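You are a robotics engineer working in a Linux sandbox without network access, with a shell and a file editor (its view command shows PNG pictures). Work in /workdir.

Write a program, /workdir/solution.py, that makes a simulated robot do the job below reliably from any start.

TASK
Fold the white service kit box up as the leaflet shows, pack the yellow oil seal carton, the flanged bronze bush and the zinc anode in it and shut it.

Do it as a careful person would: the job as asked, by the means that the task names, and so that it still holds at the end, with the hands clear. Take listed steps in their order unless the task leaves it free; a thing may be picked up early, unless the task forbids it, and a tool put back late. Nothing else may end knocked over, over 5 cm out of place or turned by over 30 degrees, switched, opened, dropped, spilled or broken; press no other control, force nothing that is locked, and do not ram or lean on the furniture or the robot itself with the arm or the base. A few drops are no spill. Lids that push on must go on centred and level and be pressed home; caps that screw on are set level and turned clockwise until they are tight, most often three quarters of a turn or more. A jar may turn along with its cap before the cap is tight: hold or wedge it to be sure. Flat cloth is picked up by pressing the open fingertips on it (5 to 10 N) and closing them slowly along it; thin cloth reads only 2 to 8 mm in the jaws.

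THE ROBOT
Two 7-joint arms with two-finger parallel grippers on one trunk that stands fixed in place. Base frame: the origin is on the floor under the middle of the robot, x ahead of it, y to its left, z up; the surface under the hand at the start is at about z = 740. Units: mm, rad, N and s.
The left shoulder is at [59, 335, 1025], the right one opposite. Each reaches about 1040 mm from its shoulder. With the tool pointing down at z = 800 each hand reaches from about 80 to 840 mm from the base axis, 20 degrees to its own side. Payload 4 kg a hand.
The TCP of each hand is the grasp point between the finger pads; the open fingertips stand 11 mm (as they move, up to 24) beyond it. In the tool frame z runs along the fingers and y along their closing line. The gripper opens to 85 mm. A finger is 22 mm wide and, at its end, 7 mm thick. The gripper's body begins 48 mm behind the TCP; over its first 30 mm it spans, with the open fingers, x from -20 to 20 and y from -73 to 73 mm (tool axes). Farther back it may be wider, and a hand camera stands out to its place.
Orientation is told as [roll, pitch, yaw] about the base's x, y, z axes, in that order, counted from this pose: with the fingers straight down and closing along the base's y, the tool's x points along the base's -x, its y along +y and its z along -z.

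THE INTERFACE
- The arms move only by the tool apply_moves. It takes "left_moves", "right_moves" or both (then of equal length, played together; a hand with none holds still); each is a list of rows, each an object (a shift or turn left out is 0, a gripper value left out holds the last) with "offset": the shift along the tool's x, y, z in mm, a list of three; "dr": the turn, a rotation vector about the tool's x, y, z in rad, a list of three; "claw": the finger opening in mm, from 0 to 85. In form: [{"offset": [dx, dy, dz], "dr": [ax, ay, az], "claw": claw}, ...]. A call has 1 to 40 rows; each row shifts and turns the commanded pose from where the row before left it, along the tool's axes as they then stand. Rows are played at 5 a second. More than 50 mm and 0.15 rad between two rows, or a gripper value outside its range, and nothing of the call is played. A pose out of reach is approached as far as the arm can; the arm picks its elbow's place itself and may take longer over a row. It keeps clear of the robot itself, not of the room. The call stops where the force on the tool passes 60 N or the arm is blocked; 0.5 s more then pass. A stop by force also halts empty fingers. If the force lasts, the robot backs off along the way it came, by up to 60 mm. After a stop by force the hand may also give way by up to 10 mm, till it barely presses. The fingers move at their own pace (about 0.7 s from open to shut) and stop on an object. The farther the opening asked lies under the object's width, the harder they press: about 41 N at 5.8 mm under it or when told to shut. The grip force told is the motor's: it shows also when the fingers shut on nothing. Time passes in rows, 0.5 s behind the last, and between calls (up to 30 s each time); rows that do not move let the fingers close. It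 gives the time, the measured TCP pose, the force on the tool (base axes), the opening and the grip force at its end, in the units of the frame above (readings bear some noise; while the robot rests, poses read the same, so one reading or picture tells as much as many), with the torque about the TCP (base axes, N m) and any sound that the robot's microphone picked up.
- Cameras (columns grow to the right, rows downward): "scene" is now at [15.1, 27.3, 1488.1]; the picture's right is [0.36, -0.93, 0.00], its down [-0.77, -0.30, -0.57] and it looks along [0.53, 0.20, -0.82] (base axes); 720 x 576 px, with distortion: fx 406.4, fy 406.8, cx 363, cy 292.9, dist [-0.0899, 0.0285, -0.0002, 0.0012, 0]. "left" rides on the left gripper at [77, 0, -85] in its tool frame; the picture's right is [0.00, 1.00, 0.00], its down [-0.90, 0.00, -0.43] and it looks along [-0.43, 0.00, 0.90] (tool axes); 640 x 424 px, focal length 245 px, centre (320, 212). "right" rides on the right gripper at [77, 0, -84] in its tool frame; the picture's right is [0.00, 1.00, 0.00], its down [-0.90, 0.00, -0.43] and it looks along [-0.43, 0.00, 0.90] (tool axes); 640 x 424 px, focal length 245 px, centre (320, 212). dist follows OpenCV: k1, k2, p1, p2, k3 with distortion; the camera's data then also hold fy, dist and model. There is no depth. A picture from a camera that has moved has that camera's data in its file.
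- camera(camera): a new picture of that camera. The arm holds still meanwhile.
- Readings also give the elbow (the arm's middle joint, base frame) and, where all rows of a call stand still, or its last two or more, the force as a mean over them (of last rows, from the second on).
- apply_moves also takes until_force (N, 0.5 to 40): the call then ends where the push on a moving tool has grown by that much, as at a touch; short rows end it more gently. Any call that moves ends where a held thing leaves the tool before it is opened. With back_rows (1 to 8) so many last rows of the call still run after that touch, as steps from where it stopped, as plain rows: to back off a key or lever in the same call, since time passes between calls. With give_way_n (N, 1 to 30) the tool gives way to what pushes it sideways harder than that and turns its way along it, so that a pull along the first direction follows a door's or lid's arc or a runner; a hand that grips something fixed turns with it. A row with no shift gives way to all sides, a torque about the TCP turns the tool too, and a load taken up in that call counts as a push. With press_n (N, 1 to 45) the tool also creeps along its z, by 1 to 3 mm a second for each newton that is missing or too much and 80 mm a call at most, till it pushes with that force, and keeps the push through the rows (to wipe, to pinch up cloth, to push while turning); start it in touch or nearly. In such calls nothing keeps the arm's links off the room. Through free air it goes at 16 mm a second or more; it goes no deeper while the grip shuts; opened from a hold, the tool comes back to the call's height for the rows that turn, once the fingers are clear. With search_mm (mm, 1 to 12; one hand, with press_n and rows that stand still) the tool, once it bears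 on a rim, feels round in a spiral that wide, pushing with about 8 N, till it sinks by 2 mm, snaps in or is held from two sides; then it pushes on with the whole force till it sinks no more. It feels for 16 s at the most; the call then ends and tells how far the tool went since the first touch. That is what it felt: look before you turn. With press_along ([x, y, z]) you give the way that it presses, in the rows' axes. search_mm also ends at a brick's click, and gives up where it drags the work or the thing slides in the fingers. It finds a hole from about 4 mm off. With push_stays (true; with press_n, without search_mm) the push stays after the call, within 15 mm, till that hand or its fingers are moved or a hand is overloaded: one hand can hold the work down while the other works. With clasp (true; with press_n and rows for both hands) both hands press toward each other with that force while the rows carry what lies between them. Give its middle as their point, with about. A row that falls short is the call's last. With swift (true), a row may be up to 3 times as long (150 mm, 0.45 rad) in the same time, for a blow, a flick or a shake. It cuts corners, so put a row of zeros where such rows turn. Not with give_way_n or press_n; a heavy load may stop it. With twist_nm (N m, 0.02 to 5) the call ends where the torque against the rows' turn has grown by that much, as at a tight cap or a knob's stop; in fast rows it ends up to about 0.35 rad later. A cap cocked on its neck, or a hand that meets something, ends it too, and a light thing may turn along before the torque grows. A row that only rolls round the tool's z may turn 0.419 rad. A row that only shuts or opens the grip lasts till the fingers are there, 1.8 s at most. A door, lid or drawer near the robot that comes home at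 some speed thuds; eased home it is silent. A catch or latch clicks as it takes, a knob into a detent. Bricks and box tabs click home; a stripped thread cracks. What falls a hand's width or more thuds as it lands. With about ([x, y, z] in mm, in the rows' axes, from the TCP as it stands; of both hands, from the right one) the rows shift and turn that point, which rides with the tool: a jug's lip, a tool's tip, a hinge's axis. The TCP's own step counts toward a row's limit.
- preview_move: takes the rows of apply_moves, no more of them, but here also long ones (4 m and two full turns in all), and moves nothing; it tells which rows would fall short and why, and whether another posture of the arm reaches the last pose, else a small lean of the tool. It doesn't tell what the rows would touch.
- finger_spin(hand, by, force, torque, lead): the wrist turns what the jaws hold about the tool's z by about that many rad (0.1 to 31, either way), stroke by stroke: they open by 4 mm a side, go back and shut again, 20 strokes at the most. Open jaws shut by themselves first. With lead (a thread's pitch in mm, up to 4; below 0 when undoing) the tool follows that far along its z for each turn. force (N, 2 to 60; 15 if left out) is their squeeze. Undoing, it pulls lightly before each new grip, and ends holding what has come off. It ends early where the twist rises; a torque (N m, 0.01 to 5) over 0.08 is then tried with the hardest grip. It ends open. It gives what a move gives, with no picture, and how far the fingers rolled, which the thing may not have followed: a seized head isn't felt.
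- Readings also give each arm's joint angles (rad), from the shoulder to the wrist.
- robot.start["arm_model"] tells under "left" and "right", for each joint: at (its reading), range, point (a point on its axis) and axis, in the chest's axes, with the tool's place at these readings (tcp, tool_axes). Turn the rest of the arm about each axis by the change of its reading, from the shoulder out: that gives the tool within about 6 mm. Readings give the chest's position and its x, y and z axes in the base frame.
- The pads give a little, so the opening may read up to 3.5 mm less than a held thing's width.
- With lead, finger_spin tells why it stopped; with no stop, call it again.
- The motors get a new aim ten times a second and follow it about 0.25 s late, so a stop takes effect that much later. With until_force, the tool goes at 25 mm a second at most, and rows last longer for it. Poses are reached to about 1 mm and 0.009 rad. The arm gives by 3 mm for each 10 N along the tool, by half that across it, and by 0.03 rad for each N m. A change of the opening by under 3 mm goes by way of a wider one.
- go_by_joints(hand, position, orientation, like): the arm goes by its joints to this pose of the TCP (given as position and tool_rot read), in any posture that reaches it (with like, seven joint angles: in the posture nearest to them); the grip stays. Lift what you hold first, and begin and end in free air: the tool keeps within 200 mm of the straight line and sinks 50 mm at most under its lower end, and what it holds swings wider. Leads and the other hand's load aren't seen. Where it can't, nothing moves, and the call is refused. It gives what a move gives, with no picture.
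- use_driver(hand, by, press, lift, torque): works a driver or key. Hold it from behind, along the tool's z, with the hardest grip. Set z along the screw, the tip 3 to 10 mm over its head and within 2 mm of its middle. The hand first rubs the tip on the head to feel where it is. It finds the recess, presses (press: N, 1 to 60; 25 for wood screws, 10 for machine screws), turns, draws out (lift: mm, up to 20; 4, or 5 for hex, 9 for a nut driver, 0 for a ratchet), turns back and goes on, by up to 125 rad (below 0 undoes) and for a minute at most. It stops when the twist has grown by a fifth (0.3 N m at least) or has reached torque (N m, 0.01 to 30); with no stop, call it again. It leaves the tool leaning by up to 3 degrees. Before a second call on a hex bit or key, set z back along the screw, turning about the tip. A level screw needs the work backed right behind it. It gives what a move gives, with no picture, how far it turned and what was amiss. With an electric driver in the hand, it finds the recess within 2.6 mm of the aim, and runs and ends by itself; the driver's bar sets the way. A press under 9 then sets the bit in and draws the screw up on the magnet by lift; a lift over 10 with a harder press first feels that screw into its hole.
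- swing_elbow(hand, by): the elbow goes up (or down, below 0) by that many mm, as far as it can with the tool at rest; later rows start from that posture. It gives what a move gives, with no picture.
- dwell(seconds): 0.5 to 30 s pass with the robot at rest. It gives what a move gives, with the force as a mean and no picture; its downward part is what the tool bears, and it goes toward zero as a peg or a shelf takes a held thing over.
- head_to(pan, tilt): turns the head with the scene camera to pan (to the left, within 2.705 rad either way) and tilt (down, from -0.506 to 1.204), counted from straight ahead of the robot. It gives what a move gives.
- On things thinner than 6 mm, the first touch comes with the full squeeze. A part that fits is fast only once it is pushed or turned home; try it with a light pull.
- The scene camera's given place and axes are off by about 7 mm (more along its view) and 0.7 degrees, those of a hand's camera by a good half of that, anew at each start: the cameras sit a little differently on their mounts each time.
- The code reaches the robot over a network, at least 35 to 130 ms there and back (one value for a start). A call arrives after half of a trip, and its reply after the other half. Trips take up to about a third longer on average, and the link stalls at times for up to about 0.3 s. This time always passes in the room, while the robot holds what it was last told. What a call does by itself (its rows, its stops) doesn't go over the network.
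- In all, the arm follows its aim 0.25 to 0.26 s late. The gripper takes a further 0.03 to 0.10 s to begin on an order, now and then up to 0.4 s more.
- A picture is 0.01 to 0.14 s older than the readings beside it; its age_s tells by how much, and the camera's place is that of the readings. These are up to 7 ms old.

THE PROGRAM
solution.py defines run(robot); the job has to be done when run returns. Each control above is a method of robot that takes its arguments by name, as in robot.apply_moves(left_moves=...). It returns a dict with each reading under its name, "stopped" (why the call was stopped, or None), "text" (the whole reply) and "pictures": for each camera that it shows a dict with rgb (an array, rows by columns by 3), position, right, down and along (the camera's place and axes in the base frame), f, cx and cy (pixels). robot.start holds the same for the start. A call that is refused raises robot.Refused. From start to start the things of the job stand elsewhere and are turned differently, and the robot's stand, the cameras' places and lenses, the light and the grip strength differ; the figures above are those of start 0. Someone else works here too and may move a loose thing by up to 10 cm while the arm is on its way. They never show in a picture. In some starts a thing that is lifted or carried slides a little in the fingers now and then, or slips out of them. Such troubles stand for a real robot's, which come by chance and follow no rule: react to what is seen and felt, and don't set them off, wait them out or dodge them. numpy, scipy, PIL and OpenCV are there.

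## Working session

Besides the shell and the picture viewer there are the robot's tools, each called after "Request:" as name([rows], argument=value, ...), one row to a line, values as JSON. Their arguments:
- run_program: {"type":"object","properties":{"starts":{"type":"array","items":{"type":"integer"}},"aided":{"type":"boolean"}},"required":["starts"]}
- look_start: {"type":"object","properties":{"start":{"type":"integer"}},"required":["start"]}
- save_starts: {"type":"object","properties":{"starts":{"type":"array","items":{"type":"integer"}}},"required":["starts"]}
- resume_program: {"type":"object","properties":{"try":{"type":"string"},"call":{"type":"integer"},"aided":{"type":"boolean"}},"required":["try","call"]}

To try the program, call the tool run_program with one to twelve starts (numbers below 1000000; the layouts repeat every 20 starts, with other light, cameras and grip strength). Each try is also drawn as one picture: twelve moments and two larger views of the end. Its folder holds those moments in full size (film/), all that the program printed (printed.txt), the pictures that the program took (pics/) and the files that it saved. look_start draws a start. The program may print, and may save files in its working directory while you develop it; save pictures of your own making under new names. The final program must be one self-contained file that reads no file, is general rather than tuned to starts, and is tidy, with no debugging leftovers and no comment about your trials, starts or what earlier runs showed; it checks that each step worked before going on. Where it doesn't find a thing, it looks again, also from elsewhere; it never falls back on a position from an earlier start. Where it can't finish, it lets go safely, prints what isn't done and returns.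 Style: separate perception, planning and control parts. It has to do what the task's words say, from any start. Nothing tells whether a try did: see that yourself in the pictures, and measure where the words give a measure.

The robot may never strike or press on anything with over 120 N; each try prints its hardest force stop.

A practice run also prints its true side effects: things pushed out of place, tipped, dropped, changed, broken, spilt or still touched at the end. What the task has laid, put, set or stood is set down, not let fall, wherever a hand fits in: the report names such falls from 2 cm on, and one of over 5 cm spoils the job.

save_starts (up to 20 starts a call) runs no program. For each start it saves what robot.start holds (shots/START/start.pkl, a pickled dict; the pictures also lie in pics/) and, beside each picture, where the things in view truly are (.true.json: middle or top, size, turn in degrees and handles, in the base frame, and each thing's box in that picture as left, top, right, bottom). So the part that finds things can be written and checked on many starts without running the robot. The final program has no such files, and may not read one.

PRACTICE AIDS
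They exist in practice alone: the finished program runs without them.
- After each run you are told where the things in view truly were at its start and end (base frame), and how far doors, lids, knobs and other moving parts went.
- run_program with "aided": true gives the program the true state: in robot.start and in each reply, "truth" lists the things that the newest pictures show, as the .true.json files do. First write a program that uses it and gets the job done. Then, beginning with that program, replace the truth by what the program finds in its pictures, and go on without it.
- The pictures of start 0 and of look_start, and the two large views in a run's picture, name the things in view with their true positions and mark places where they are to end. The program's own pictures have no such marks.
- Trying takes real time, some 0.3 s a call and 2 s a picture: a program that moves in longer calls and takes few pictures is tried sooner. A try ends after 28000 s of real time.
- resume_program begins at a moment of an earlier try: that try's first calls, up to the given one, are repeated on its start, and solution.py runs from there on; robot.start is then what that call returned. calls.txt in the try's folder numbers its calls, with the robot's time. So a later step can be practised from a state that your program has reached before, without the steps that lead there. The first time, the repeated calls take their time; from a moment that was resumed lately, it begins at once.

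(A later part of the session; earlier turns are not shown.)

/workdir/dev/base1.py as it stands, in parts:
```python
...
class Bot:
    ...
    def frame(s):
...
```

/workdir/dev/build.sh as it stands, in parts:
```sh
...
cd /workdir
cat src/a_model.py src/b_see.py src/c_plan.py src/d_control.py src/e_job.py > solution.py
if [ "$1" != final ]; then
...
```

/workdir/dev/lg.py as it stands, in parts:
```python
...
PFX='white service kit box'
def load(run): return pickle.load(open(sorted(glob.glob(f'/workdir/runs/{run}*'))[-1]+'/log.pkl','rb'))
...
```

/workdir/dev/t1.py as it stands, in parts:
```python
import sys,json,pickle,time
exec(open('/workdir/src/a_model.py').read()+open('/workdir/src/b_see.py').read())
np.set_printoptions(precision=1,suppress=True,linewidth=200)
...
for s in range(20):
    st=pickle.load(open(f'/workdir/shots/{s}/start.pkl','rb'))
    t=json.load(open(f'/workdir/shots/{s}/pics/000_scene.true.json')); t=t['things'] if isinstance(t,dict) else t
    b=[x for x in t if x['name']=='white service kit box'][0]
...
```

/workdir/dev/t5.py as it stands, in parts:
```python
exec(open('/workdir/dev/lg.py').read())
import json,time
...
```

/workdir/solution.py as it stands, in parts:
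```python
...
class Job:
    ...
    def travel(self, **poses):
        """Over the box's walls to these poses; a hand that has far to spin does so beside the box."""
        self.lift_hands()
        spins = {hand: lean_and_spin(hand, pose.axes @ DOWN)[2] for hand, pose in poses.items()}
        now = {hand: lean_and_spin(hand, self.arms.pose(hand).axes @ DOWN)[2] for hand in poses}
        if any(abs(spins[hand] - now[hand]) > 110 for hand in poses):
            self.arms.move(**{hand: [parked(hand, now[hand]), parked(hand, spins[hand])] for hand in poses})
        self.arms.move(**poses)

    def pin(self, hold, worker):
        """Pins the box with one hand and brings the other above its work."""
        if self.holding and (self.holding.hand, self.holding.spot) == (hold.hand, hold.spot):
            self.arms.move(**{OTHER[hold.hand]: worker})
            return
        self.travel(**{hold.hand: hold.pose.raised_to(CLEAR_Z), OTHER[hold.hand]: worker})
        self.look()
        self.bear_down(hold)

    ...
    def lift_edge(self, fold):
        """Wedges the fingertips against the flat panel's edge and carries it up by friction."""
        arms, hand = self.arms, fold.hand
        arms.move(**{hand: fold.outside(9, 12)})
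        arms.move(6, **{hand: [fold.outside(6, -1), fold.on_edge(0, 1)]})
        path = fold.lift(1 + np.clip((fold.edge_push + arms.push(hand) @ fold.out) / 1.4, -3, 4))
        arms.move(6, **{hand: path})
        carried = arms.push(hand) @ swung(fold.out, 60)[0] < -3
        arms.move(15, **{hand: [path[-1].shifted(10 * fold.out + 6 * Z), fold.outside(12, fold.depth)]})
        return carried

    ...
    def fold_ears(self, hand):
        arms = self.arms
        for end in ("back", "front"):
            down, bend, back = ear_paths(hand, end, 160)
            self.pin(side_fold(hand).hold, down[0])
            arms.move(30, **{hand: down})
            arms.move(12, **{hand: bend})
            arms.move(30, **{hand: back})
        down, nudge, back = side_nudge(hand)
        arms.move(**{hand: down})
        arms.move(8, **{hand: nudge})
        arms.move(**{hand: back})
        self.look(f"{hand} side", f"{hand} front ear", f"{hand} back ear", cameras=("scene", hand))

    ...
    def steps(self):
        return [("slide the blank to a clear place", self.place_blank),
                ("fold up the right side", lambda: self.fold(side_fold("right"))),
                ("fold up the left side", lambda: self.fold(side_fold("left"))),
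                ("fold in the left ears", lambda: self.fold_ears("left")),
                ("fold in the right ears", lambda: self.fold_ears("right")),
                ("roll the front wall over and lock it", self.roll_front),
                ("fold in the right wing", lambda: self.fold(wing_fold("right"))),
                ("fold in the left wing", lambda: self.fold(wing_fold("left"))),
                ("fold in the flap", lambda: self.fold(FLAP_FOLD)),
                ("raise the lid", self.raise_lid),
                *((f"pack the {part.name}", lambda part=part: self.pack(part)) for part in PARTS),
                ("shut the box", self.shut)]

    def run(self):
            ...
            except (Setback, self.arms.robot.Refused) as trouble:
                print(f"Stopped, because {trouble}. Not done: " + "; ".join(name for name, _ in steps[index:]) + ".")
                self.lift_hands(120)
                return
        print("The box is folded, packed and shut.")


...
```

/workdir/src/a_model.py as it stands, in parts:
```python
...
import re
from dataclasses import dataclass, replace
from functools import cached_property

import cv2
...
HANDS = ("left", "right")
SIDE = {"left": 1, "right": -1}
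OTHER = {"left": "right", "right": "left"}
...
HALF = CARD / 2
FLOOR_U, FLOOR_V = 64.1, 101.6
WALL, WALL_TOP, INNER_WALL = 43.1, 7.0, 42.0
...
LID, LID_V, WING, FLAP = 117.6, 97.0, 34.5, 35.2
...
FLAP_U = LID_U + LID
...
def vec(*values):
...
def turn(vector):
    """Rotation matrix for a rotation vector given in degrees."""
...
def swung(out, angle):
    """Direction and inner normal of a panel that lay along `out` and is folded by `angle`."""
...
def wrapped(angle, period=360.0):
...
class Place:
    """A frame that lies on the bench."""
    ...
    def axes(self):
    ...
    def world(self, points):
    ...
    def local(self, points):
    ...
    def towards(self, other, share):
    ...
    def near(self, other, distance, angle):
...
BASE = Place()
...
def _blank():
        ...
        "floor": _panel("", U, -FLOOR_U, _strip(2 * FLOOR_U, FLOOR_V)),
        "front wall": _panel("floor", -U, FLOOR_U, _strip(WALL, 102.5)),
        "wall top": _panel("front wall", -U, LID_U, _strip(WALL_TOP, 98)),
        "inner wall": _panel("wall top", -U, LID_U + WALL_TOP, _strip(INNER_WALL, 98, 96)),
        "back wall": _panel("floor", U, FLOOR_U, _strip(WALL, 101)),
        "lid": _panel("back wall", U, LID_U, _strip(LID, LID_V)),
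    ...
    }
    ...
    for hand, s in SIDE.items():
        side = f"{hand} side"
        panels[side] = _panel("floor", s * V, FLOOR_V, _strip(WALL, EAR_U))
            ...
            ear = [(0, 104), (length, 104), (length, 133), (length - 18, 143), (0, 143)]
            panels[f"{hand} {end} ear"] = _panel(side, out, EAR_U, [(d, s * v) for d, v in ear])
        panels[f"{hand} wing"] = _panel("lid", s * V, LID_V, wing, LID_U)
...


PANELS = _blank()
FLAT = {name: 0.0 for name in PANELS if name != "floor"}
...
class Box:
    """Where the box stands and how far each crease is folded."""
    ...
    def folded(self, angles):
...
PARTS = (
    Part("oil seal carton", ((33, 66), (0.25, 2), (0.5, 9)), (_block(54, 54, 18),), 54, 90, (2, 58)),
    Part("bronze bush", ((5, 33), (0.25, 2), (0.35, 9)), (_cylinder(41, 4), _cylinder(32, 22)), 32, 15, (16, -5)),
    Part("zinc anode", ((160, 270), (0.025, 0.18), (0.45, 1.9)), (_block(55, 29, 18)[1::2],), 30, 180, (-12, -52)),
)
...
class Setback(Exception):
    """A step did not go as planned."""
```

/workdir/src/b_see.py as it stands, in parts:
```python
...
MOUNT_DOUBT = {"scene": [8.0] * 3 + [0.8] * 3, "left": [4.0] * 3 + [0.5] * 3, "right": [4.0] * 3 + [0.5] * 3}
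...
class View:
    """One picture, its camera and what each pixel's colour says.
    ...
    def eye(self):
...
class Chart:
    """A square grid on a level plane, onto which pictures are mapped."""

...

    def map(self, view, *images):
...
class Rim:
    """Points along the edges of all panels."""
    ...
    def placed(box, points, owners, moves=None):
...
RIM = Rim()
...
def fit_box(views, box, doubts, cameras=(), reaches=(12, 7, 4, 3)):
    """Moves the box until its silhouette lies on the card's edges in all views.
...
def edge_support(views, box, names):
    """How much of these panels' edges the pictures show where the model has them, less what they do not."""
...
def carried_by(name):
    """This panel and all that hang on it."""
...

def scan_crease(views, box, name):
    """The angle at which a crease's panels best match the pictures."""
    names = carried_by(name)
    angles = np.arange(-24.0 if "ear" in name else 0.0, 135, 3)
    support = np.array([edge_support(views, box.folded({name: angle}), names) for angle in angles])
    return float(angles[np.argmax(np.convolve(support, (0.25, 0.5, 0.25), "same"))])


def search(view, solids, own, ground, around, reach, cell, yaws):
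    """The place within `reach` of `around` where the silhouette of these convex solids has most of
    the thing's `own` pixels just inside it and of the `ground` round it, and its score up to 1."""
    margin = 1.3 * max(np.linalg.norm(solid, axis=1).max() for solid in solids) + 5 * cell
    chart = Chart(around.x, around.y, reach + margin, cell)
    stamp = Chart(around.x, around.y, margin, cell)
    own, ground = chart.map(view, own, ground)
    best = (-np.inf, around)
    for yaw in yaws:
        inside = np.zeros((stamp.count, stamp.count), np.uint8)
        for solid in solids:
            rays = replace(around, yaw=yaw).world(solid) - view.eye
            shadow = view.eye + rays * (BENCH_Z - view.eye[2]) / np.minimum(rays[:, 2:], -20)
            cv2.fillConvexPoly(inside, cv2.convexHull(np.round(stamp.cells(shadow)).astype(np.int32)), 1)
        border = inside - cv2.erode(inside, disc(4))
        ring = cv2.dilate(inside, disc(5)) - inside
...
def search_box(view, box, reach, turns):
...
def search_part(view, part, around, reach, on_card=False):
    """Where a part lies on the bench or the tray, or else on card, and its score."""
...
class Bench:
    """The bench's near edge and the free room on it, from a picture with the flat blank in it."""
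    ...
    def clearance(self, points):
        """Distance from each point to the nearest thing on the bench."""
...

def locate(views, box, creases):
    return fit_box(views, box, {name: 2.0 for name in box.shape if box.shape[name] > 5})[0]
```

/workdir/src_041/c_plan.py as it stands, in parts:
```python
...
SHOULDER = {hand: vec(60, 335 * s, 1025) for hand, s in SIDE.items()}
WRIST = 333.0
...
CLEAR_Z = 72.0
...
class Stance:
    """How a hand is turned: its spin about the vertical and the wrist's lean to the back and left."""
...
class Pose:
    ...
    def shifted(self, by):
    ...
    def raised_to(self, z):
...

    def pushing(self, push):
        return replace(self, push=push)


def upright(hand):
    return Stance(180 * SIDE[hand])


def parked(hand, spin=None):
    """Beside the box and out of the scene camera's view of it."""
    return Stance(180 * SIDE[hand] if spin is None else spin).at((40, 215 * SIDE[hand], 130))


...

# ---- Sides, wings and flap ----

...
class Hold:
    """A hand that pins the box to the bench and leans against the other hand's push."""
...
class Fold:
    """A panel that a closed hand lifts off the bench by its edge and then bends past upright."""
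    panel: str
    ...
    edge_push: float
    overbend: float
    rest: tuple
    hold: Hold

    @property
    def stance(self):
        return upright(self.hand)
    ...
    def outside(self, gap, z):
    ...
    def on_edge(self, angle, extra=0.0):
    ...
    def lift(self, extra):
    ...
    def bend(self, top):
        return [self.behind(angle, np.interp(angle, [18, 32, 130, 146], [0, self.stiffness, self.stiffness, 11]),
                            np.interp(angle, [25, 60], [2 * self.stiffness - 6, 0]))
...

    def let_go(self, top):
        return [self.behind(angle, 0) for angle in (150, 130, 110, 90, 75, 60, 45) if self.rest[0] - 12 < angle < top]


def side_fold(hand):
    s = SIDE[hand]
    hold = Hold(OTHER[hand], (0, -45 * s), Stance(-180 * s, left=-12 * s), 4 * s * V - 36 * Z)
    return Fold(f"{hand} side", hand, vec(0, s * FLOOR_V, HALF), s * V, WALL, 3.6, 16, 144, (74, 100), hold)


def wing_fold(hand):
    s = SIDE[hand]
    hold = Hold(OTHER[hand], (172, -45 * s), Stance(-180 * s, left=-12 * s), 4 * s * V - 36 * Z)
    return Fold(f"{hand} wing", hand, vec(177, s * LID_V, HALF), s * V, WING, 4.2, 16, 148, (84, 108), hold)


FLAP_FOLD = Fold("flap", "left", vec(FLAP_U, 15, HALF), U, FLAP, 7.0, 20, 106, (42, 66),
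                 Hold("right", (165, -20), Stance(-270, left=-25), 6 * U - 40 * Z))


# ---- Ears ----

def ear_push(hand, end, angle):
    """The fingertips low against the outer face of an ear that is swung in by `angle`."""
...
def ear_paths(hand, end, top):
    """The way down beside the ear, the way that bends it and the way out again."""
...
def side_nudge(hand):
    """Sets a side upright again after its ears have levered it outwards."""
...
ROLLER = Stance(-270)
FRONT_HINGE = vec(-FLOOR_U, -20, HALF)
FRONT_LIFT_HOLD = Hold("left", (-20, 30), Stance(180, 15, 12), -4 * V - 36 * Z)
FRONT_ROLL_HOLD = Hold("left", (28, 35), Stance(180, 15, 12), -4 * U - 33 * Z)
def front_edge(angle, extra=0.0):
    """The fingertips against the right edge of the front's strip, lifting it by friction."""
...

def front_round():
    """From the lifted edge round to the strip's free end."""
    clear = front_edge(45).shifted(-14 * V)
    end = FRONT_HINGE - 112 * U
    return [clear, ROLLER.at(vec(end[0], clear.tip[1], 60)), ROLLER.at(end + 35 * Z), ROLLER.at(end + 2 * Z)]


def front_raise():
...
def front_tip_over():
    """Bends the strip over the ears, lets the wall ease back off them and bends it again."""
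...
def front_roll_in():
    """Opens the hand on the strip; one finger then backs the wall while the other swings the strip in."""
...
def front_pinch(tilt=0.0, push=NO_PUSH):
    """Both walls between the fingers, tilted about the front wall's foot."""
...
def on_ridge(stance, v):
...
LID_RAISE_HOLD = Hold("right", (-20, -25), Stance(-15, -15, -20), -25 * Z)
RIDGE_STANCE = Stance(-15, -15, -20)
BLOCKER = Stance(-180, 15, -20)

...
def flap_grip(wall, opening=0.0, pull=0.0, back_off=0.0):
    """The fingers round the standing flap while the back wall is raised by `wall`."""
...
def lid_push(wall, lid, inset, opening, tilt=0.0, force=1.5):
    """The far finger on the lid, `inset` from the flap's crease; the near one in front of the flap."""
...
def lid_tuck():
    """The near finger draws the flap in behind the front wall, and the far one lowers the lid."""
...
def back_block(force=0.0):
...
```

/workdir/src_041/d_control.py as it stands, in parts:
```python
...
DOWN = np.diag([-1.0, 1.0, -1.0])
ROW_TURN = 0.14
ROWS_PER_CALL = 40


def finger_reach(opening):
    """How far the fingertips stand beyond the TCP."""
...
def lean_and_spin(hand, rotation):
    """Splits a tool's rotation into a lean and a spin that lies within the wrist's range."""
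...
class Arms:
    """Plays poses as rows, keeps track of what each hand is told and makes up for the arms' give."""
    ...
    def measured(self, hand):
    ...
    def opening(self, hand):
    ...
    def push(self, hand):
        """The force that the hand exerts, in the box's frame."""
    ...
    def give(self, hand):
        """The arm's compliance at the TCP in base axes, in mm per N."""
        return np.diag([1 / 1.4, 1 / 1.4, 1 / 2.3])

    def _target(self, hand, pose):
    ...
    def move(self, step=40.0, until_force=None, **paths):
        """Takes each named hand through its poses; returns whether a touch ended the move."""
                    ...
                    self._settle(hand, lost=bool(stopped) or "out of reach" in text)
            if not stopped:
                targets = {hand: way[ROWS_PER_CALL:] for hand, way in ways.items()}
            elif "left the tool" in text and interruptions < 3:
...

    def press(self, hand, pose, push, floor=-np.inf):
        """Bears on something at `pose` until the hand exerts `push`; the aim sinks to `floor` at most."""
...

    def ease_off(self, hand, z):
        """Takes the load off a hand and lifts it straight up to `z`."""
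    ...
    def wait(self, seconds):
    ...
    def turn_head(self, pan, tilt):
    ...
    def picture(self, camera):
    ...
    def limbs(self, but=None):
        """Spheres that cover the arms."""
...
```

```bash
cd /workdir; python3 - <<'E'
p='src/b_see.py'; s=open(p).read()
a=s.index('def scan_crease'); b=s.index('def search(')
s=s[:a]+'''def scan_crease(views, box, name):
    """The box with this crease at the angle that best matches the pictures."""
    def support(angle):
        return edge_support(views, box.folded({name: angle}), carried_by(name))

    best = max(np.arange(-24.0 if "ear" in name else 0.0, 125, 4), key=support)
    return box.folded({name: float(max(best + np.arange(-2, 3, 2), key=support))})


def scan_creases(views, box, names):
    """Scans creases one after the other; those that hang on one another also from a slacker shape."""
    chained = any(PANELS[name].parent in names for name in names)
    results = []
    for share in (1.0, 0.6) if chained else (1.0,):
        shaped = box.folded({name: share * box.shape[name] for name in names})
        for name in names:
            shaped = scan_crease(views, shaped, name)
        results.append(shaped)
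    panels = {panel for name in names for panel in carried_by(name)}
    return max(results, key=lambda shaped: edge_support(views, shaped, panels))


'''+s[b:]
a=s.index('def locate(')
s=s[:a]+'''def locate(views, box, creases):
    """The box as the pictures show it, with these creases measured afresh; the scene's view comes first."""
    def fitted(start, doubt):
        doubts = {name: doubt if name in creases else 2.0 for name, angle in start.shape.items() if angle > 5 or name in creases}
        shaped, agreeing = fit_box(views, start, doubts)
        return Box(shaped.place, {**start.shape, **{name: shaped.shape[name] for name in creases}}), agreeing

    found, agreeing = fitted(box, 10)
    _, elsewhere = search_box(views[0], box, 130, np.arange(-48, 49, 6))
    if not elsewhere.near(found.place, 10, 6):
        other, more = fitted(replace(box, place=elsewhere), 10)
        if more > 1.2 * agreeing:
            found, agreeing = other, more
    if creases:
        found, agreeing = fitted(scan_creases(views, found, creases), 2)
    return found, agreeing
'''
open(p,'w').write(s)

p='src/c_plan.py'; s=open(p).read()
s=s.replace('''    def pushing(self, push):
        return replace(self, push=push)
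''','''    def pushing(self, push):
        return replace(self, push=push)

    def opened(self, claw):
        """The same place for the hand's body, with the fingers told another gap."""
        return replace(self, claw=min(85.0, claw))

    def moved(self, own_frame, frame):
        """This pose, given in its own frame, as seen in another."""
        rotation = frame.axes.T @ own_frame.axes
        return replace(self, tip=frame.local(own_frame.world(self.tip)), axes=rotation @ self.axes, push=rotation @ self.push)
''')
a=s.index('def parked'); b=s.index('# ---- Sides, wings and flap')
s=s[:a]+'''def parked(hand, spin=None, z=130.0, opening=0.0):
    """Beside the box and out of the scene camera's view of it."""
    return Stance(180 * SIDE[hand] if spin is None else spin).at((40, 215 * SIDE[hand], z), opening)


def aside(hand):
    """In the base frame, out of the scene camera's view of the bench."""
    return upright(hand).at((380, 480 * SIDE[hand], 300), 85)


def survey_poses(place):
    """Poses in the base frame from which each hand's camera sees the blank from two opposite sides."""
    middle = np.clip(BASE.local(place.world(50 * U)), (400, 90, 170), (500, 170, 170))
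    return [{"left": Stance(270).at(middle + 130 * V, 85), "right": Stance(-270).at(middle - 130 * V, 85)},
            {"left": Stance(90).at(middle + 20 * V, 85), "right": Stance(-180).at(middle - 260 * V, 85)},
            {"left": Stance(180).at(middle + 260 * V, 85), "right": Stance(-90).at(middle - 20 * V, 85)}]


# ---- Where to work and how to get the box there ----

BENCH_MIDDLE = Place(480, 50)
EASIEST = Place(420, 140)


def reach_margin(hand, tips):
    distance = np.linalg.norm(tips + WRIST * Z - SHOULDER[hand], axis=-1)
    return np.minimum(distance - 245, 725 - distance)


def filled(*corners, spacing=25.0):
    """Points that cover a shape which is symmetric about U, given the corners of its left half."""
    us, vs = np.array(corners, float).T
    stations = np.union1d(us, np.arange(us[0], us[-1], spacing))
    return np.array([(u, across, 0) for u, v in zip(stations, np.interp(stations, us, vs))
                     for across in np.linspace(-v, v, int(2 * v / spacing) + 2)])


@dataclass(frozen=True, eq=False)
class Stage:
    """What some steps need of the box's place: free room, points within each arm's reach, and
    so much bench in front of the floor."""
    room: np.ndarray
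    reaches: dict
    support: float

    def merit(self, bench, xs, ys, yaw):
        def spread(points):
            return Place(0, 0, yaw).world(points) + np.stack([xs, ys, 0 * xs], axis=-1)[..., None, :]

        room = bench.clearance(spread(self.room)).min(axis=-1)
        support = spread([(-FLOOR_U - self.support, v, 0) for v in (-FLOOR_V, FLOOR_V)])[..., 0].min(axis=-1) - bench.edge
        reach = np.min([reach_margin(hand, spread([(u, v, 0) for u, v in tips])).min(axis=-1)
                        for hand, tips in self.reaches.items()], axis=0)
        return (np.interp(room, [0, 1, 10, 30], [-150, -30, 0, 6]) + np.interp(support, [-80, -15, 0, 20], [-300, -40, 0, 4])
                + np.interp(reach, [-100, 0, 25, 70], [-300, -30, 0, 8])
                - 0.02 * np.hypot(xs - EASIEST.x, ys - EASIEST.y) - 0.4 * abs(yaw) - 3 * max(0, abs(yaw) - 16))

    def best_place(self, bench):
        xs, ys = (grid.ravel() for grid in np.meshgrid(np.arange(300.0, 541, 5), np.arange(0.0, 381, 10)))
        options = []
        for yaw in range(-15, 16, 5):
            merit = self.merit(bench, xs, ys, yaw)
            best = int(np.argmax(merit))
            options.append((merit[best], Place(xs[best], ys[best], yaw)))
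        return max(options, key=lambda option: option[0])[1]

    def loss(self, bench, place, best):
        return self.merit(bench, *vec(best.x, best.y), best.yaw) - self.merit(bench, *vec(place.x, place.y), place.yaw)


WALL_STAGE = Stage(filled((-195, 135), (-110, 160), (-20, 180), (20, 180), (110, 160), (205, 138), (264, 86)),
                   {"left": [(-96, 134), (96, 134), (0, 165), (96, 60)],
                    "right": [(-187, -20), (-140, -120), (96, -134), (96, -60), (0, -165)]}, 20)
LID_STAGE = Stage(filled((-80, 125), (60, 130), (140, 168), (205, 168), (270, 100), (312, 65)),
                  {"left": [(286, 15), (177, 150), (-100, 15)], "right": [(177, -150), (177, -70), (2, 58), (-146, -184)]}, 10)
PACK_STAGE = Stage(filled((-80, 125), (200, 125), (250, 60)),
                   {"left": [(230, 15), (-100, 15)], "right": [(115, -130), (2, 58), (-146, -184)]}, 10)


@dataclass(frozen=True)
class Clasp:
    """Two opposite edges between which the closed hands can slide the box, as long as its
    creases lie within the given angles."""
    middle: np.ndarray
    axis: np.ndarray
    half_span: float
    creases: dict

    def suits(self, shape):
        return all(low < shape[name] < high for name, (low, high) in self.creases.items())

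    def pose(self, hand, gap=0.0, force=0.0):
        outwards = SIDE[hand] * self.axis
        return upright(hand).at(self.middle + (self.half_span + gap) * outwards, push=-force * outwards)

    def usable(self, bench, places):
        usable = np.ones(len(places), bool)
        for hand in HANDS:
            tips = np.array([place.world(self.pose(hand, 4).tip) for place in places])
            usable &= (reach_margin(hand, tips) > 5) & (bench.clearance(tips) > (30 if self.axis[0] else 13))
            usable &= (tips[:, 0] > bench.edge + 8) | (self.middle[2] > 10)
        return usable


def _lying(*names):
    return dict.fromkeys(names, (-8, 8))


CLASPS = (
    *(Clasp(vec(u, 0, -1), V, FLOOR_V + WALL + 6, _lying("left side", "right side")) for u in (0, 40, -40)),
    Clasp(vec(-20, 0, 28), V, FLOOR_V + HALF + 11.5, {"inner wall": (75, 110)}),
    Clasp(vec(177, 0, -1), V, LID_V + WING + 6, _lying("left wing", "right wing", "back wall")),
    Clasp(vec(52, 0, -1), U, 208 + 11, _lying("front wall", "back wall", "flap")),
)


def next_stroke(bench, box, goal):
    """The clasp and the places with which to begin the best way to `goal`. Such a way slides to
    where there is room to turn, turns and slides on, and may change its clasp between."""
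    clasps = [clasp for clasp in CLASPS if clasp.suits(box.shape)]
    outline = BASE.local(Rim.placed(replace(box, place=BASE), RIM.points[::4], RIM.owners[::4]))

    def route(x, y):
        stops = [box.place, Place(x, y, box.place.yaw), Place(x, y, goal.yaw), goal]
        places = stops[:1]
        for a, b in zip(stops, stops[1:]):
            count = int(np.ceil(max(a.distance(b) / 14, abs(wrapped(b.yaw - a.yaw)) / 4)))
            places += [a.towards(b, (index + 1) / count) for index in range(count)]
        return places

    def rated(places):
        usable = np.array([clasp.usable(bench, places) for clasp in clasps])
        strokes, done = [], 0
        while (runs := np.cumprod(usable[:, done:], axis=1).sum(axis=1)).max() > 1:
            strokes.append((clasps[np.argmax(runs)], places[done:done + runs.max()]))
            done += runs.max() - 1
        room = bench.clearance(np.array([place.world(outline) for place in places])).min(axis=1)
        inside = np.array([place.x for place in places]) - bench.edge
        cost = (len(places) + 8 * len(strokes) + 20 * (len(places) - 1 - done)
                + np.interp(room, [0, 6, 20], [40, 4, 0]).sum() + 2 * np.maximum(50 - inside, 0).sum())
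        return cost, strokes

    turning_spots = [(box.place.x, box.place.y)] + [(goal.x + dx, goal.y + dy) for dx in range(-60, 91, 30) for dy in range(-90, 121, 30)]
    ways = [way for way in (rated(route(x, y)) for x, y in turning_spots if clasps) if way[1]]
    if not ways:
        raise Setback("the box offers no edges to slide it by")
    return min(ways, key=lambda way: way[0])[1][0]


'''+s[b:]

s=s.replace('''    overbend: float
    rest: tuple
    hold: Hold
''','''    overbend: float
    last_push: float
    rest: tuple
    hold: Hold
    viewpoint: tuple
''')
s=s.replace('''    """A panel that a closed hand lifts off the bench by its edge and then bends past upright."""''',
'''    """A panel that a closed hand lifts off the bench by its edge and then bends past upright, so
    that it springs back to its `rest`: the least angle that will do, and the usual one."""''')
s=s.replace("[0, self.stiffness, self.stiffness, 11]","[0, self.stiffness, self.stiffness, self.last_push]")
a=s.index('    def let_go(self, top)'); b=s.index('# ---- Ears')
s=s[:a]+'''    def let_go(self, top):
        unloaded = self.behind(top, 0)
        away = unloaded.shifted(14 * self.out + 28 * Z)
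        return [unloaded, away, away.raised_to(CLEAR_Z), self.stance.at(self.viewpoint)]


def side_fold(hand):
    s = SIDE[hand]
    hold = Hold(OTHER[hand], (0, -45 * s), Stance(-180 * s, left=-12 * s), 4 * s * V - 36 * Z)
    return Fold(f"{hand} side", hand, vec(0, s * FLOOR_V, HALF), s * V, WALL, 3.6, 16, 144, 11, (74, 84), hold, (0, 162 * s, CLEAR_Z))


def wing_fold(hand):
    s = SIDE[hand]
    hold = Hold(OTHER[hand], (172, -45 * s), Stance(-180 * s, left=-12 * s), 4 * s * V - 36 * Z)
    return Fold(f"{hand} wing", hand, vec(177, s * LID_V, HALF), s * V, WING, 4.2, 16, 152, 5, (85, 91), hold, (177, 150 * s, CLEAR_Z))


FLAP_FOLD = Fold("flap", "left", vec(FLAP_U, 15, HALF), U, FLAP, 7.0, 20, 100, 7, (44, 58),
                 Hold("right", (165, -20), Stance(-270, left=-25), 6 * U - 40 * Z), (215, 110, 85))


'''+s[b:]
s=s.replace('''def front_round():
    """From the lifted edge round to the strip's free end."""
    clear = front_edge(45).shifted(-14 * V)
    end = FRONT_HINGE - 112 * U
    return [clear, ROLLER.at(vec(end[0], clear.tip[1], 60)), ROLLER.at(end + 35 * Z), ROLLER.at(end + 2 * Z)]
''','''def front_round():
    """From the lifted edge to a place beside the strip, and from there down to its free end."""
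    clear = front_edge(45).shifted(-14 * V)
    end = FRONT_HINGE - 112 * U
    return [clear, ROLLER.at((end[0], clear.tip[1], CLEAR_Z))], [ROLLER.at(end + z * Z) for z in (CLEAR_Z, 2)]
''')
s=s.replace("BLOCKER = Stance(-180, 15, -20)","BLOCKER = Stance(-180, 6, -25)\nLID_LOOKOUTS = {\"left\": Stance(270).at((80, 200, 190), 85), \"right\": Stance(-90, 0, -25).at((-20, -215, 110), 85)}")
s+='''

# ---- The parts ----

GRASP_Z = 10.0
HOVER_Z = 85.0
PACKER = Stance(-90)


def grasp_pose(part, place, obstacles):
    """The right hand shut on a part, turned so that its fingers keep clear of these points and
    leant where the arm would not reach; all in the base frame."""
    tip = vec(place.x, place.y, GRASP_Z)
    span = SHOULDER["right"][:2] - tip[:2]
    length = np.linalg.norm(span)
    lean = np.degrees(np.arcsin(np.clip((length - np.clip(length, 275, 685)) / WRIST, -0.35, 0.35))) * span / length

    def merit(spin):
        fingers = tip[:2] + np.outer((1, -1), turn(spin * Z)[:2, 1]) * (part.grip / 2 + 15)
        room = np.linalg.norm(fingers[:, None] - obstacles[:, :2], axis=-1).min()
        return min(room, 35) - 0.03 * abs(spin + 90)

    spins = wrapped(place.yaw + np.arange(0, 180, part.symmetry) + 90, 180) - 90
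    return Stance(max(spins, key=merit), *lean).at(tip, part.grip, claw=0)


def carry_path(part, grasp):
    """Up, round the open lid and over the walls to the part's spot."""
    u, v, _ = grasp.tip
    stops = [(0, np.copysign(215, v))] * (u > 40 and abs(v) > FLOOR_V) + [part.spot]
    return [grasp.raised_to(CLEAR_Z)] + [PACKER.at((*stop, CLEAR_Z), part.grip, claw=0) for stop in stops]


def lies_inside(part, place, box):
    """Whether a part at `place` stands on the box's floor."""
    u, v, _ = box.place.local(place.world(np.zeros(3)))
    return abs(u) < FLOOR_U - part.grip / 2 + 4 and abs(v) < FLOOR_V - part.grip / 2 + 4
'''
open(p,'w').write(s)

p='src/d_control.py'; s=open(p).read()
s=s.replace('''ROWS_PER_CALL = 40
''','''ROWS_PER_CALL = 40
JOINT_GIVE = 1e-6 * np.diag([0.96, 1.16, 1.06, 0.79, 0.21, 1.56, 0.0])
TOOL_GIVE = np.diag([0.18, 0.18, 0.28])
''')
s=s.replace('''        return np.diag([1 / 1.4, 1 / 1.4, 1 / 2.3])
''','''        model = self.robot.start["arm_model"][hand]
        rotation, shift, joints = np.eye(3), np.zeros(3), []
        for point, axis, at, angle in zip(model["point"], model["axis"], model["at"], self.reading[f"{hand}_joint angles"]):
            point, axis = rotation @ point + shift, rotation @ axis
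            joints.append((point, axis))
            own = turn(np.degrees(angle - at) * axis)
            rotation, shift = own @ rotation, own @ (shift - point) + point
        tcp, tool = rotation @ model["tcp"] + shift, self.measured(hand)[1]
        levers = np.array([np.cross(axis, tcp - point) for point, axis in joints])
        return levers.T @ JOINT_GIVE @ levers + tool @ TOOL_GIVE @ tool.T

    def stiffness(self, hand, direction):
        """In N per mm, along a direction in the box's frame."""
        direction = self.place.axes @ direction
        return 1 / (direction @ self.give(hand) @ direction)
''')
s=s.replace('''            if not stopped:
                targets =''','''            if max(map(float, re.findall(r"short by ([\\d.]+) mm", text)), default=0) > 8:
                raise Setback("a pose is out of reach")
            if not stopped:
                targets =''')
a=s.index('    def press('); b=s.index('    def ease_off')
s=s[:a]+'''    def press(self, hand, pose, push):
        """Bears on something at `pose`, straight down at first, until the hand exerts `push`."""
        asked = 0.9 * push[2] * Z
        self.move(8, **{hand: [pose, pose.pushing(asked)]})
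        for _ in range(3):
            missing = push - self.push(hand)
            if np.linalg.norm(missing) < 3.5:
                break
            asked = asked + missing
            self.move(8, **{hand: pose.pushing(asked)})

'''+s[b:]
open(p,'w').write(s)
E
cat > src/e_job.py <<'E'
# ======================================================================================
# The job
# ======================================================================================

TRIES = 4
HEAD_POSES = ((0.2, 1.0), (0.45, 0.95), (-0.1, 0.95))
CREASE_SECONDS = 6.0
FRONT = ("front wall", "wall top", "inner wall")
TOP = ("back wall", "lid", "flap")


@dataclass(frozen=True)
class Step:
    """A piece of the job, the place that it needs and the creases to measure before another try."""
    name: str
    stage: Stage
    creases: tuple
    action: Callable


class Job:
    def __init__(self, robot):
        self.arms = Arms(robot)
        self.mounts = {camera: np.zeros(6) for camera in MOUNT_DOUBT}
        self.box = Box(BENCH_MIDDLE, FLAT)
        self.bench = self.holding = None
        self.carrying = False
        self.best_places, self.parts = {}, {}

    # ---- Looking ----

    def view(self, camera):
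        return View(camera, self.arms.picture(camera), self.mounts[camera], self.arms.limbs(but=camera))

    def adopt(self, box):
        self.box, self.arms.place = box, box.place

    def angle(self, crease):
        return self.box.shape[crease]

    def in_box_frame(self, pose):
        return pose.moved(BASE, self.arms.place)

    def overview(self, head_pose):
        self.arms.move(**{hand: self.in_box_frame(aside(hand)) for hand in HANDS})
        self.arms.turn_head(*head_pose)
        return self.view("scene")

    def search_bench(self):
        """Looks for the box all over the bench, with the head turned another way if it has to."""
        for head_pose in HEAD_POSES:
            view = self.overview(head_pose)
            score, place = search_box(view, replace(self.box, place=BENCH_MIDDLE), 350, np.arange(-180, 180, 4))
            if score > 0.15:
                self.adopt(fit_box([view], replace(self.box, place=place), {})[0])
                return view
        raise Setback("the box is not to be seen")

    def find(self, *creases):
        """Finds the box again and measures these creases; returns whether it is seen well."""
        box, agreeing = locate([self.view(camera) for camera in self.mounts], self.box, creases)
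        if agreeing > 40:
            self.adopt(box)
        return agreeing > 40

    def look(self, expected=None):
        """Makes sure that the box is still in its place, and measures the creases that are `expected`."""
        place = self.box.place
        self.box = self.box.folded(expected or {})
        if not self.find(*(expected or ())) or not self.box.place.near(place, 20, 10):
            raise Setback("the box is no longer where it was")

    def require(self, crease, least):
        if self.angle(crease) < least:
            raise Setback(f"the {crease} stands at only {self.angle(crease):.0f} degrees")

    def find_part(self, part):
        """Looks for a part on the bench, the tray and the box: with the head, then with the hand."""
        def seen_in(view, least, around, reach):
            score, place = max(search_part(view, part, around, reach), search_part(view, part, self.box.place, 100, on_card=True),
                               key=lambda found: found[0])
            if score > least:
                self.parts[part.name] = place
            return score > least

        self.arms.move(right=self.arms.pose("right").raised_to(220))
        if seen_in(self.overview(HEAD_POSES[0]), 0.15, BENCH_MIDDLE, 450):
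            return
        for x, y in ((350, -250), (600, -250), (600, 0), (350, 0), (350, 250), (520, 250)):
            self.arms.move(right=self.in_box_frame(PACKER.at((x, y, 220), 85)))
            if seen_in(self.view("right"), 0.35, Place(x, y + 60), 200):
                return
        raise Setback(f"the {part.name} is not to be seen")

    # ---- Moving about and holding the box ----

    def lift_hands(self, z=CLEAR_Z):
        self.let_go()
        poses = {hand: self.arms.pose(hand) for hand in HANDS}
        low = {hand: pose.raised_to(z) for hand, pose in poses.items() if pose.tip[2] < z - 5}
        if low:
            self.arms.move(**low)

    def travel(self, **poses):
        """Over the box's walls to these poses; a hand that has far to spin does so beside the box."""
        self.lift_hands()
        spins = {hand: lean_and_spin(hand, pose.axes @ DOWN)[2] for hand, pose in poses.items()}
        now = {hand: lean_and_spin(hand, self.arms.pose(hand).axes @ DOWN)[2] for hand in poses}
        if any(abs(spins[hand] - now[hand]) > 110 for hand in poses):
            self.arms.move(**{hand: [parked(hand, now[hand]), parked(hand, spins[hand])] for hand in poses})
        self.arms.move(**poses)

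    def pin(self, hold, worker):
        """Pins the box with one hand and brings the other above its work."""
        if self.holding and (self.holding.hand, self.holding.spot) == (hold.hand, hold.spot):
            self.arms.move(**{OTHER[hold.hand]: worker})
            return
        self.travel(**{hold.hand: hold.pose.raised_to(CLEAR_Z), OTHER[hold.hand]: worker})
        self.look()
        self.bear_down(hold)

    def bear_down(self, hold):
        self.arms.move(**{hold.hand: hold.pose.shifted(8 * Z)})
        self.holding = hold
        self.arms.press(hold.hand, hold.pose, hold.push)
        if self.arms.pose(hold.hand).tip[2] > hold.pose.tip[2] + 8:
            raise Setback("something is under the hand that holds the box")
        self.look()

    def let_go(self, z=CLEAR_Z):
        if self.holding:
            hand, self.holding = self.holding.hand, None
            self.arms.move(**{hand: self.arms.ease_off(hand, z)})

    def set_down(self):
        """Lowers what the right hand carries until it touches, and opens the fingers."""
        arms = self.arms
        pose = arms.pose("right")
        arms.move(4, until_force=4, right=pose.shifted((3 - pose.tip[2]) * Z))
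        pose = arms.pose("right")
        pose = pose.opened(pose.opening + 10)
        self.carrying = False
        arms.move(right=[pose] * 3 + [pose.raised_to(HOVER_Z)])

    def withdraw(self):
        """Lets go of everything and takes both hands up and away from the box."""
        arms = self.arms
        if self.carrying:
            self.set_down()
        poses = {hand: arms.pose(hand) for hand in HANDS}
        poses = {hand: pose.opened(pose.opening + 16) if pose.opening > 1.5 else pose for hand, pose in poses.items()}
        self.holding = None
        arms.move(20, **{hand: [pose] * 3 + [pose.raised_to(min(pose.tip[2] + 130, 220))] for hand, pose in poses.items()})
        arms.move(**{hand: self.in_box_frame(Stance(270 * SIDE[hand]).at((420, 140 + 240 * SIDE[hand], 200), 85)) for hand in HANDS})

    # ---- Getting the box to a good place ----

    def survey(self):
        """Measures the blank's place, how each camera sits on its mount, the room and the parts."""
        views = [self.search_bench()]
        for poses, hands in zip(survey_poses(self.box.place), (HANDS, ["left"], ["right"])):
            self.arms.move(**{hand: self.in_box_frame(pose) for hand, pose in poses.items()})
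            views += [self.view(hand) for hand in hands]
        box, agreeing = fit_box(views, self.box, {}, tuple(self.mounts), (20, 12, 6, 4, 3, 3))
        if agreeing < 450:
            for mount in self.mounts.values():
                mount[:] = 0
            raise Setback("the pictures of the blank do not agree")
        self.adopt(box)
        self.bench = Bench(views[0], box.place)
        self.parts = {part.name: search_part(views[0], part, BENCH_MIDDLE, 450)[1] for part in PARTS}

    def slide(self, clasp, places):
        """Clasps the box between both closed hands and takes it through these places."""
        def along(places, gap, force=0.0, z=-np.inf):
            return {hand: [clasp.pose(hand, gap, force).moved(place, arms.place) if z < 0 else
                           clasp.pose(hand, gap).raised_to(z).moved(place, arms.place) for place in places] for hand in HANDS}

        arms, clear = self.arms, 200 if self.angle("back wall") > 10 else CLEAR_Z
        self.lift_hands(clear)
        arms.move(**along(places[:1], 9, z=clear))
        self.look()
        arms.move(**along([self.box.place], 9, z=clasp.middle[2] + 12))
        arms.move(6, **along([self.box.place], 7))
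        arms.move(5, **along([self.box.place] * 2, 0, 7))
        arms.move(20, **along(places[1:], 0, 7))
        arms.move(8, **along(places[-1:], 5))
        arms.move(**along(places[-1:], 5, z=clear))
        self.adopt(replace(self.box, place=places[-1]))
        self.look()

    def seat(self, stage):
        """Slides the box to where there is room for the next steps and both arms reach it."""
        if stage not in self.best_places:
            self.best_places[stage] = stage.best_place(self.bench)
        best = self.best_places[stage]
        for stroke in range(TRIES):
            if stage.loss(self.bench, self.box.place, best) < 18 or self.box.place.near(best, 5, 2):
                return
            self.slide(*next_stroke(self.bench, self.box, best))
        raise Setback("the box does not come to a place with room")

    # ---- Folding ----

    def lift_edge(self, fold):
        """Wedges the fingertips against the flat panel's edge and carries it up by friction."""
        arms, hand = self.arms, fold.hand
        arms.move(**{hand: fold.outside(9, 12)})
        arms.move(6, **{hand: [fold.outside(6, -1), fold.on_edge(0, 1)]})
        missing = fold.edge_push + arms.push(hand) @ fold.out
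        path = fold.lift(1 + np.clip(missing / arms.stiffness(hand, fold.out), -3, 4))
        arms.move(6, **{hand: path})
        carried = arms.push(hand) @ swung(fold.out, 60)[0] < -3
        arms.move(15, **{hand: [path[-1].shifted(10 * fold.out + 6 * Z), fold.outside(12, fold.depth)]})
        if not carried:
            raise Setback(f"the {fold.panel} slipped off the fingers")

    def fold(self, fold):
        arms, hand, angle = self.arms, fold.hand, self.angle(fold.panel)
        if angle >= fold.rest[0]:
            return
        self.pin(fold.hold, fold.outside(12, CLEAR_Z))
        if angle < 18:
            self.lift_edge(fold)
        top = fold.overbend + (8 if angle > 0.7 * fold.rest[0] else 0)
        arms.move(20, **{hand: [fold.outside(12, fold.depth), fold.outside(12, 4)]})
        arms.move(10, **{hand: fold.bend(top)})
        arms.wait(CREASE_SECONDS)
        arms.move(20, **{hand: fold.let_go(top)})
        self.look({fold.panel: fold.rest[1]})
        self.require(fold.panel, fold.rest[0])

    def fold_ears(self, hand):
        arms, side = self.arms, f"{hand} side"
        ears = {end: f"{hand} {end} ear" for end in ("back", "front")}
        for end, ear in ears.items():
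            if self.angle(ear) < 78:
                down, bend, back = ear_paths(hand, end, 160)
                self.pin(side_fold(hand).hold, down[0])
                arms.move(30, **{hand: down})
                arms.move(12, **{hand: bend})
                self.box = self.box.folded({ear: 89})
                arms.move(30, **{hand: back})
        down, nudge, back = side_nudge(hand)
        self.pin(side_fold(hand).hold, down[0])
        arms.move(**{hand: down})
        arms.move(8, **{hand: nudge})
        arms.move(**{hand: back})
        self.look({side: 84, **dict.fromkeys(ears.values(), 89)})
        for crease in (side, *ears.values()):
            self.require(crease, 74 if crease == side else 78)

    def lift_front(self):
        """Lifts the front's strip by its edge, so that it rests high enough to get under its end."""
        arms = self.arms
        beside = front_edge(0).shifted(-8 * V)
        self.pin(FRONT_LIFT_HOLD, beside.raised_to(CLEAR_Z))
        arms.move(right=beside.raised_to(10))
        arms.move(6, right=[beside.shifted(2 * V), front_edge(0)])
        missing = 13 - arms.push("right") @ (V + 0.6 * Z)
        extra = np.clip(missing / arms.stiffness("right", V), -3, 4)
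        arms.move(7, right=[front_edge(angle, extra) for angle in np.arange(0, 46, 5)])
        arms.move(25, right=front_round()[0])
        self.let_go(25)
        arms.move(left=FRONT_ROLL_HOLD.pose.raised_to(25))
        self.look({"front wall": 15})
        self.require("front wall", 9)
        self.bear_down(FRONT_ROLL_HOLD)

    def roll_front(self):
        arms = self.arms
        if self.angle("front wall") < 9:
            self.lift_front()
        aloft, down = front_round()
        self.pin(FRONT_ROLL_HOLD, aloft[-1])
        arms.move(25, right=down)
        arms.move(12, right=front_raise())
        arms.move(8, right=front_tip_over())
        arms.move(8, right=front_roll_in())
        arms.move(8, right=[front_pinch()] * 5)
        for _ in range(TRIES):
            if arms.opening("right") < 12.5:
                break
            arms.move(8, right=[front_pinch(tilt) for tilt in (-2, -4, -6, -8, -8, -8, -6, -4, -2, 0, 3, 0)])
        arms.move(4, right=[front_pinch(push=-25 * Z)] * 3)
        pinch = front_pinch()
        opened = ROLLER.at(pinch.tip, 30)
        arms.move(8, right=[pinch] + [opened] * 4)
        ridge = on_ridge(ROLLER, -20)
        arms.move(right=[opened.raised_to(CLEAR_Z)] + [ridge.raised_to(CLEAR_Z)] * 4)
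        arms.press("right", ridge, -32 * Z)
        arms.move(right=[arms.ease_off("right", CLEAR_Z), ROLLER.at((-60, -130, CLEAR_Z))])
        self.box = self.box.folded({name: 89 for name in FLAT if "side" in name or "ear" in name})
        self.look(dict.fromkeys(FRONT, 90))
        for crease in FRONT:
            self.require(crease, 74)
        self.box = self.box.folded(dict.fromkeys(FRONT, 90))

    def raise_lid(self):
        """Takes the standing flap between the fingers and creases the back wall with it."""
        arms, start = self.arms, self.angle("back wall")
        if start + self.angle("lid") > 28:
            return
        self.pin(LID_RAISE_HOLD, flap_grip(start, 45, 7, 60))
        arms.move(25, left=[flap_grip(start, 45, 7), flap_grip(start, 30, 3), flap_grip(start, 15)] + [flap_grip(start)] * 4)
        arms.move(18, left=[flap_grip(wall, pull=2) for wall in np.linspace(start, 80, 13)[1:]])
        arms.wait(4)
        arms.move(18, left=[flap_grip(wall) for wall in np.linspace(80, 45, 5)[1:]])
        arms.move(25, left=[flap_grip(45, 45)] * 4 + [flap_grip(45, 45, back_off=50)])
        self.let_go()
        arms.move(**LID_LOOKOUTS)
        self.look({"back wall": 36, "lid": 2, "flap": self.angle("flap")})
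        self.require("back wall", 25)

    # ---- Packing ----

    def hover_over(self, part):
        """Brings the open right hand over a part until the part is seen to lie under it."""
        others = [self.parts[other.name].world(solid) for other in PARTS if other is not part for solid in other.solids]
        obstacles = np.vstack([Rim.placed(self.box, RIM.points, RIM.owners), *others])

        def grasp():
            return self.in_box_frame(grasp_pose(part, self.parts[part.name], obstacles))

        for _ in range(TRIES):
            known = self.parts[part.name]
            hover = grasp().opened(part.grip + 20).raised_to(HOVER_Z)
            self.arms.move(right=[hover.raised_to(self.arms.pose("right").tip[2]), hover])
            score, place = search_part(self.view("right"), part, known, 130, on_card=lies_inside(part, known, self.box))
            if score < 0.3:
                self.find_part(part)
                continue
            self.parts[part.name] = place
            if place.distance(known) < 15:
                return grasp()
        raise Setback(f"the {part.name} does not stay in one place")

    def check_grip(self, part):
        if abs(self.arms.opening("right") - part.grip) > 7:
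            raise Setback(f"the {part.name} is not between the fingers")

    def pack(self, part):
        arms = self.arms
        if lies_inside(part, self.parts[part.name], self.box):
            return
        grasp = self.hover_over(part)
        arms.move(right=[grasp.opened(part.grip + 20).raised_to(z) for z in (HOVER_Z, 34)])
        if arms.move(5, until_force=5, right=grasp.opened(part.grip + 20)) and arms.pose("right").tip[2] > GRASP_Z + 9:
            raise Setback(f"a finger met something beside the {part.name}")
        arms.move(right=grasp)
        self.check_grip(part)
        self.carrying = True
        arms.move(right=carry_path(part, grasp))
        self.find()
        self.check_grip(part)
        arms.move(right=[PACKER.at((*part.spot, z), part.grip, claw=0) for z in (CLEAR_Z, 34)])
        self.check_grip(part)
        self.set_down()
        score, place = search_part(self.view("right"), part, self.box.place, 100, on_card=True)
        self.parts[part.name] = place
        if score < 0.25:
            self.find_part(part)
        if not lies_inside(part, self.parts[part.name], self.box):
            raise Setback(f"the {part.name} is not in the box")
        arms.move(right=PACKER.at((0, -215, HOVER_Z), part.grip + 10))

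    # ---- Shutting ----

    def shut(self):
        arms = self.arms
        arms.move(**LID_LOOKOUTS)
        self.look({name: self.angle(name) for name in TOP})
        wall, lid = self.angle("back wall"), self.angle("lid")
        behind = lid_push(wall, lid, 28, 70).shifted(18 * U)
        ridge = on_ridge(RIDGE_STANCE, -70)
        arms.move(left=behind.raised_to(215), right=ridge.raised_to(CLEAR_Z))
        arms.move(left=behind, right=ridge.shifted(8 * Z))
        arms.press("right", ridge, -18 * Z)
        arms.move(15, left=[lid_push(angle, lid, np.interp(angle, [wall, 90], [28, 15]), 70) for angle in np.linspace(wall, 90, 6)]
                  + [lid_push(90, angle, 15, 70) for angle in np.linspace(lid, 35, 5)])
        arms.ease_off("right", CLEAR_Z)
        arms.move(right=[Stance(-15, 0, -20).at((-70, -170, 110)), Stance(-90, 0, -20).at((0, -200, 110)), BLOCKER.at((90, -150, 110))])
        arms.move(15, left=[lid_push(90, angle, 15, 70) for angle in np.linspace(35, 65, 5)])
        self.box = self.box.folded({"back wall": 90, "lid": 65})
        self.look()
        arms.move(right=[back_block().shifted(22 * U).raised_to(CLEAR_Z), back_block().shifted(17 * U)])
        arms.move(8, right=back_block())
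        arms.move(left=[lid_push(90, 65, 15, 46)] * 3)
        left, right = lid_tuck()
        arms.move(8, left=left, right=right)
        arms.move(8, left=lid_push(90, 78, 43, 46, 10), right=back_block())
        opened = lid_push(90, 78, 43, 46, 10)
        opened = replace(opened, opening=60, claw=60).shifted(4 * Z)
        arms.move(15, left=[opened] * 2 + [opened.shifted(35 * Z)], right=back_block().shifted(25 * U))
        presser = Stance(270)
        arms.move(left=presser.at((-38, 0, 100)), right=[back_block().shifted(30 * U).raised_to(100), BLOCKER.at((100, -200, 120))])
        self.look({"back wall": 87, "lid": 79})
        self.require("lid", 68)
        arms.move(left=presser.at((-38, 0, 65)))
        z = 46.0
        for _ in range(5):
            arms.move(4, left=[presser.at((-38, 0, z))] * 2)
            proud = arms.pose("left").tip[2] - 46.0
            if proud < 0.7 or arms.push("left")[2] < -30:
                break
            z -= proud
        arms.wait(4)
        arms.move(10, left=presser.at((-38, 0, 80)))
        arms.move(**LID_LOOKOUTS)
        arms.wait(5)
        self.box = self.box.folded({"flap": 88})
        self.look({"back wall": 88, "lid": 92})
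        self.require("lid", 174 - self.angle("back wall"))

    # ---- The whole ----

    def steps(self):
        def folding(name, stage, fold):
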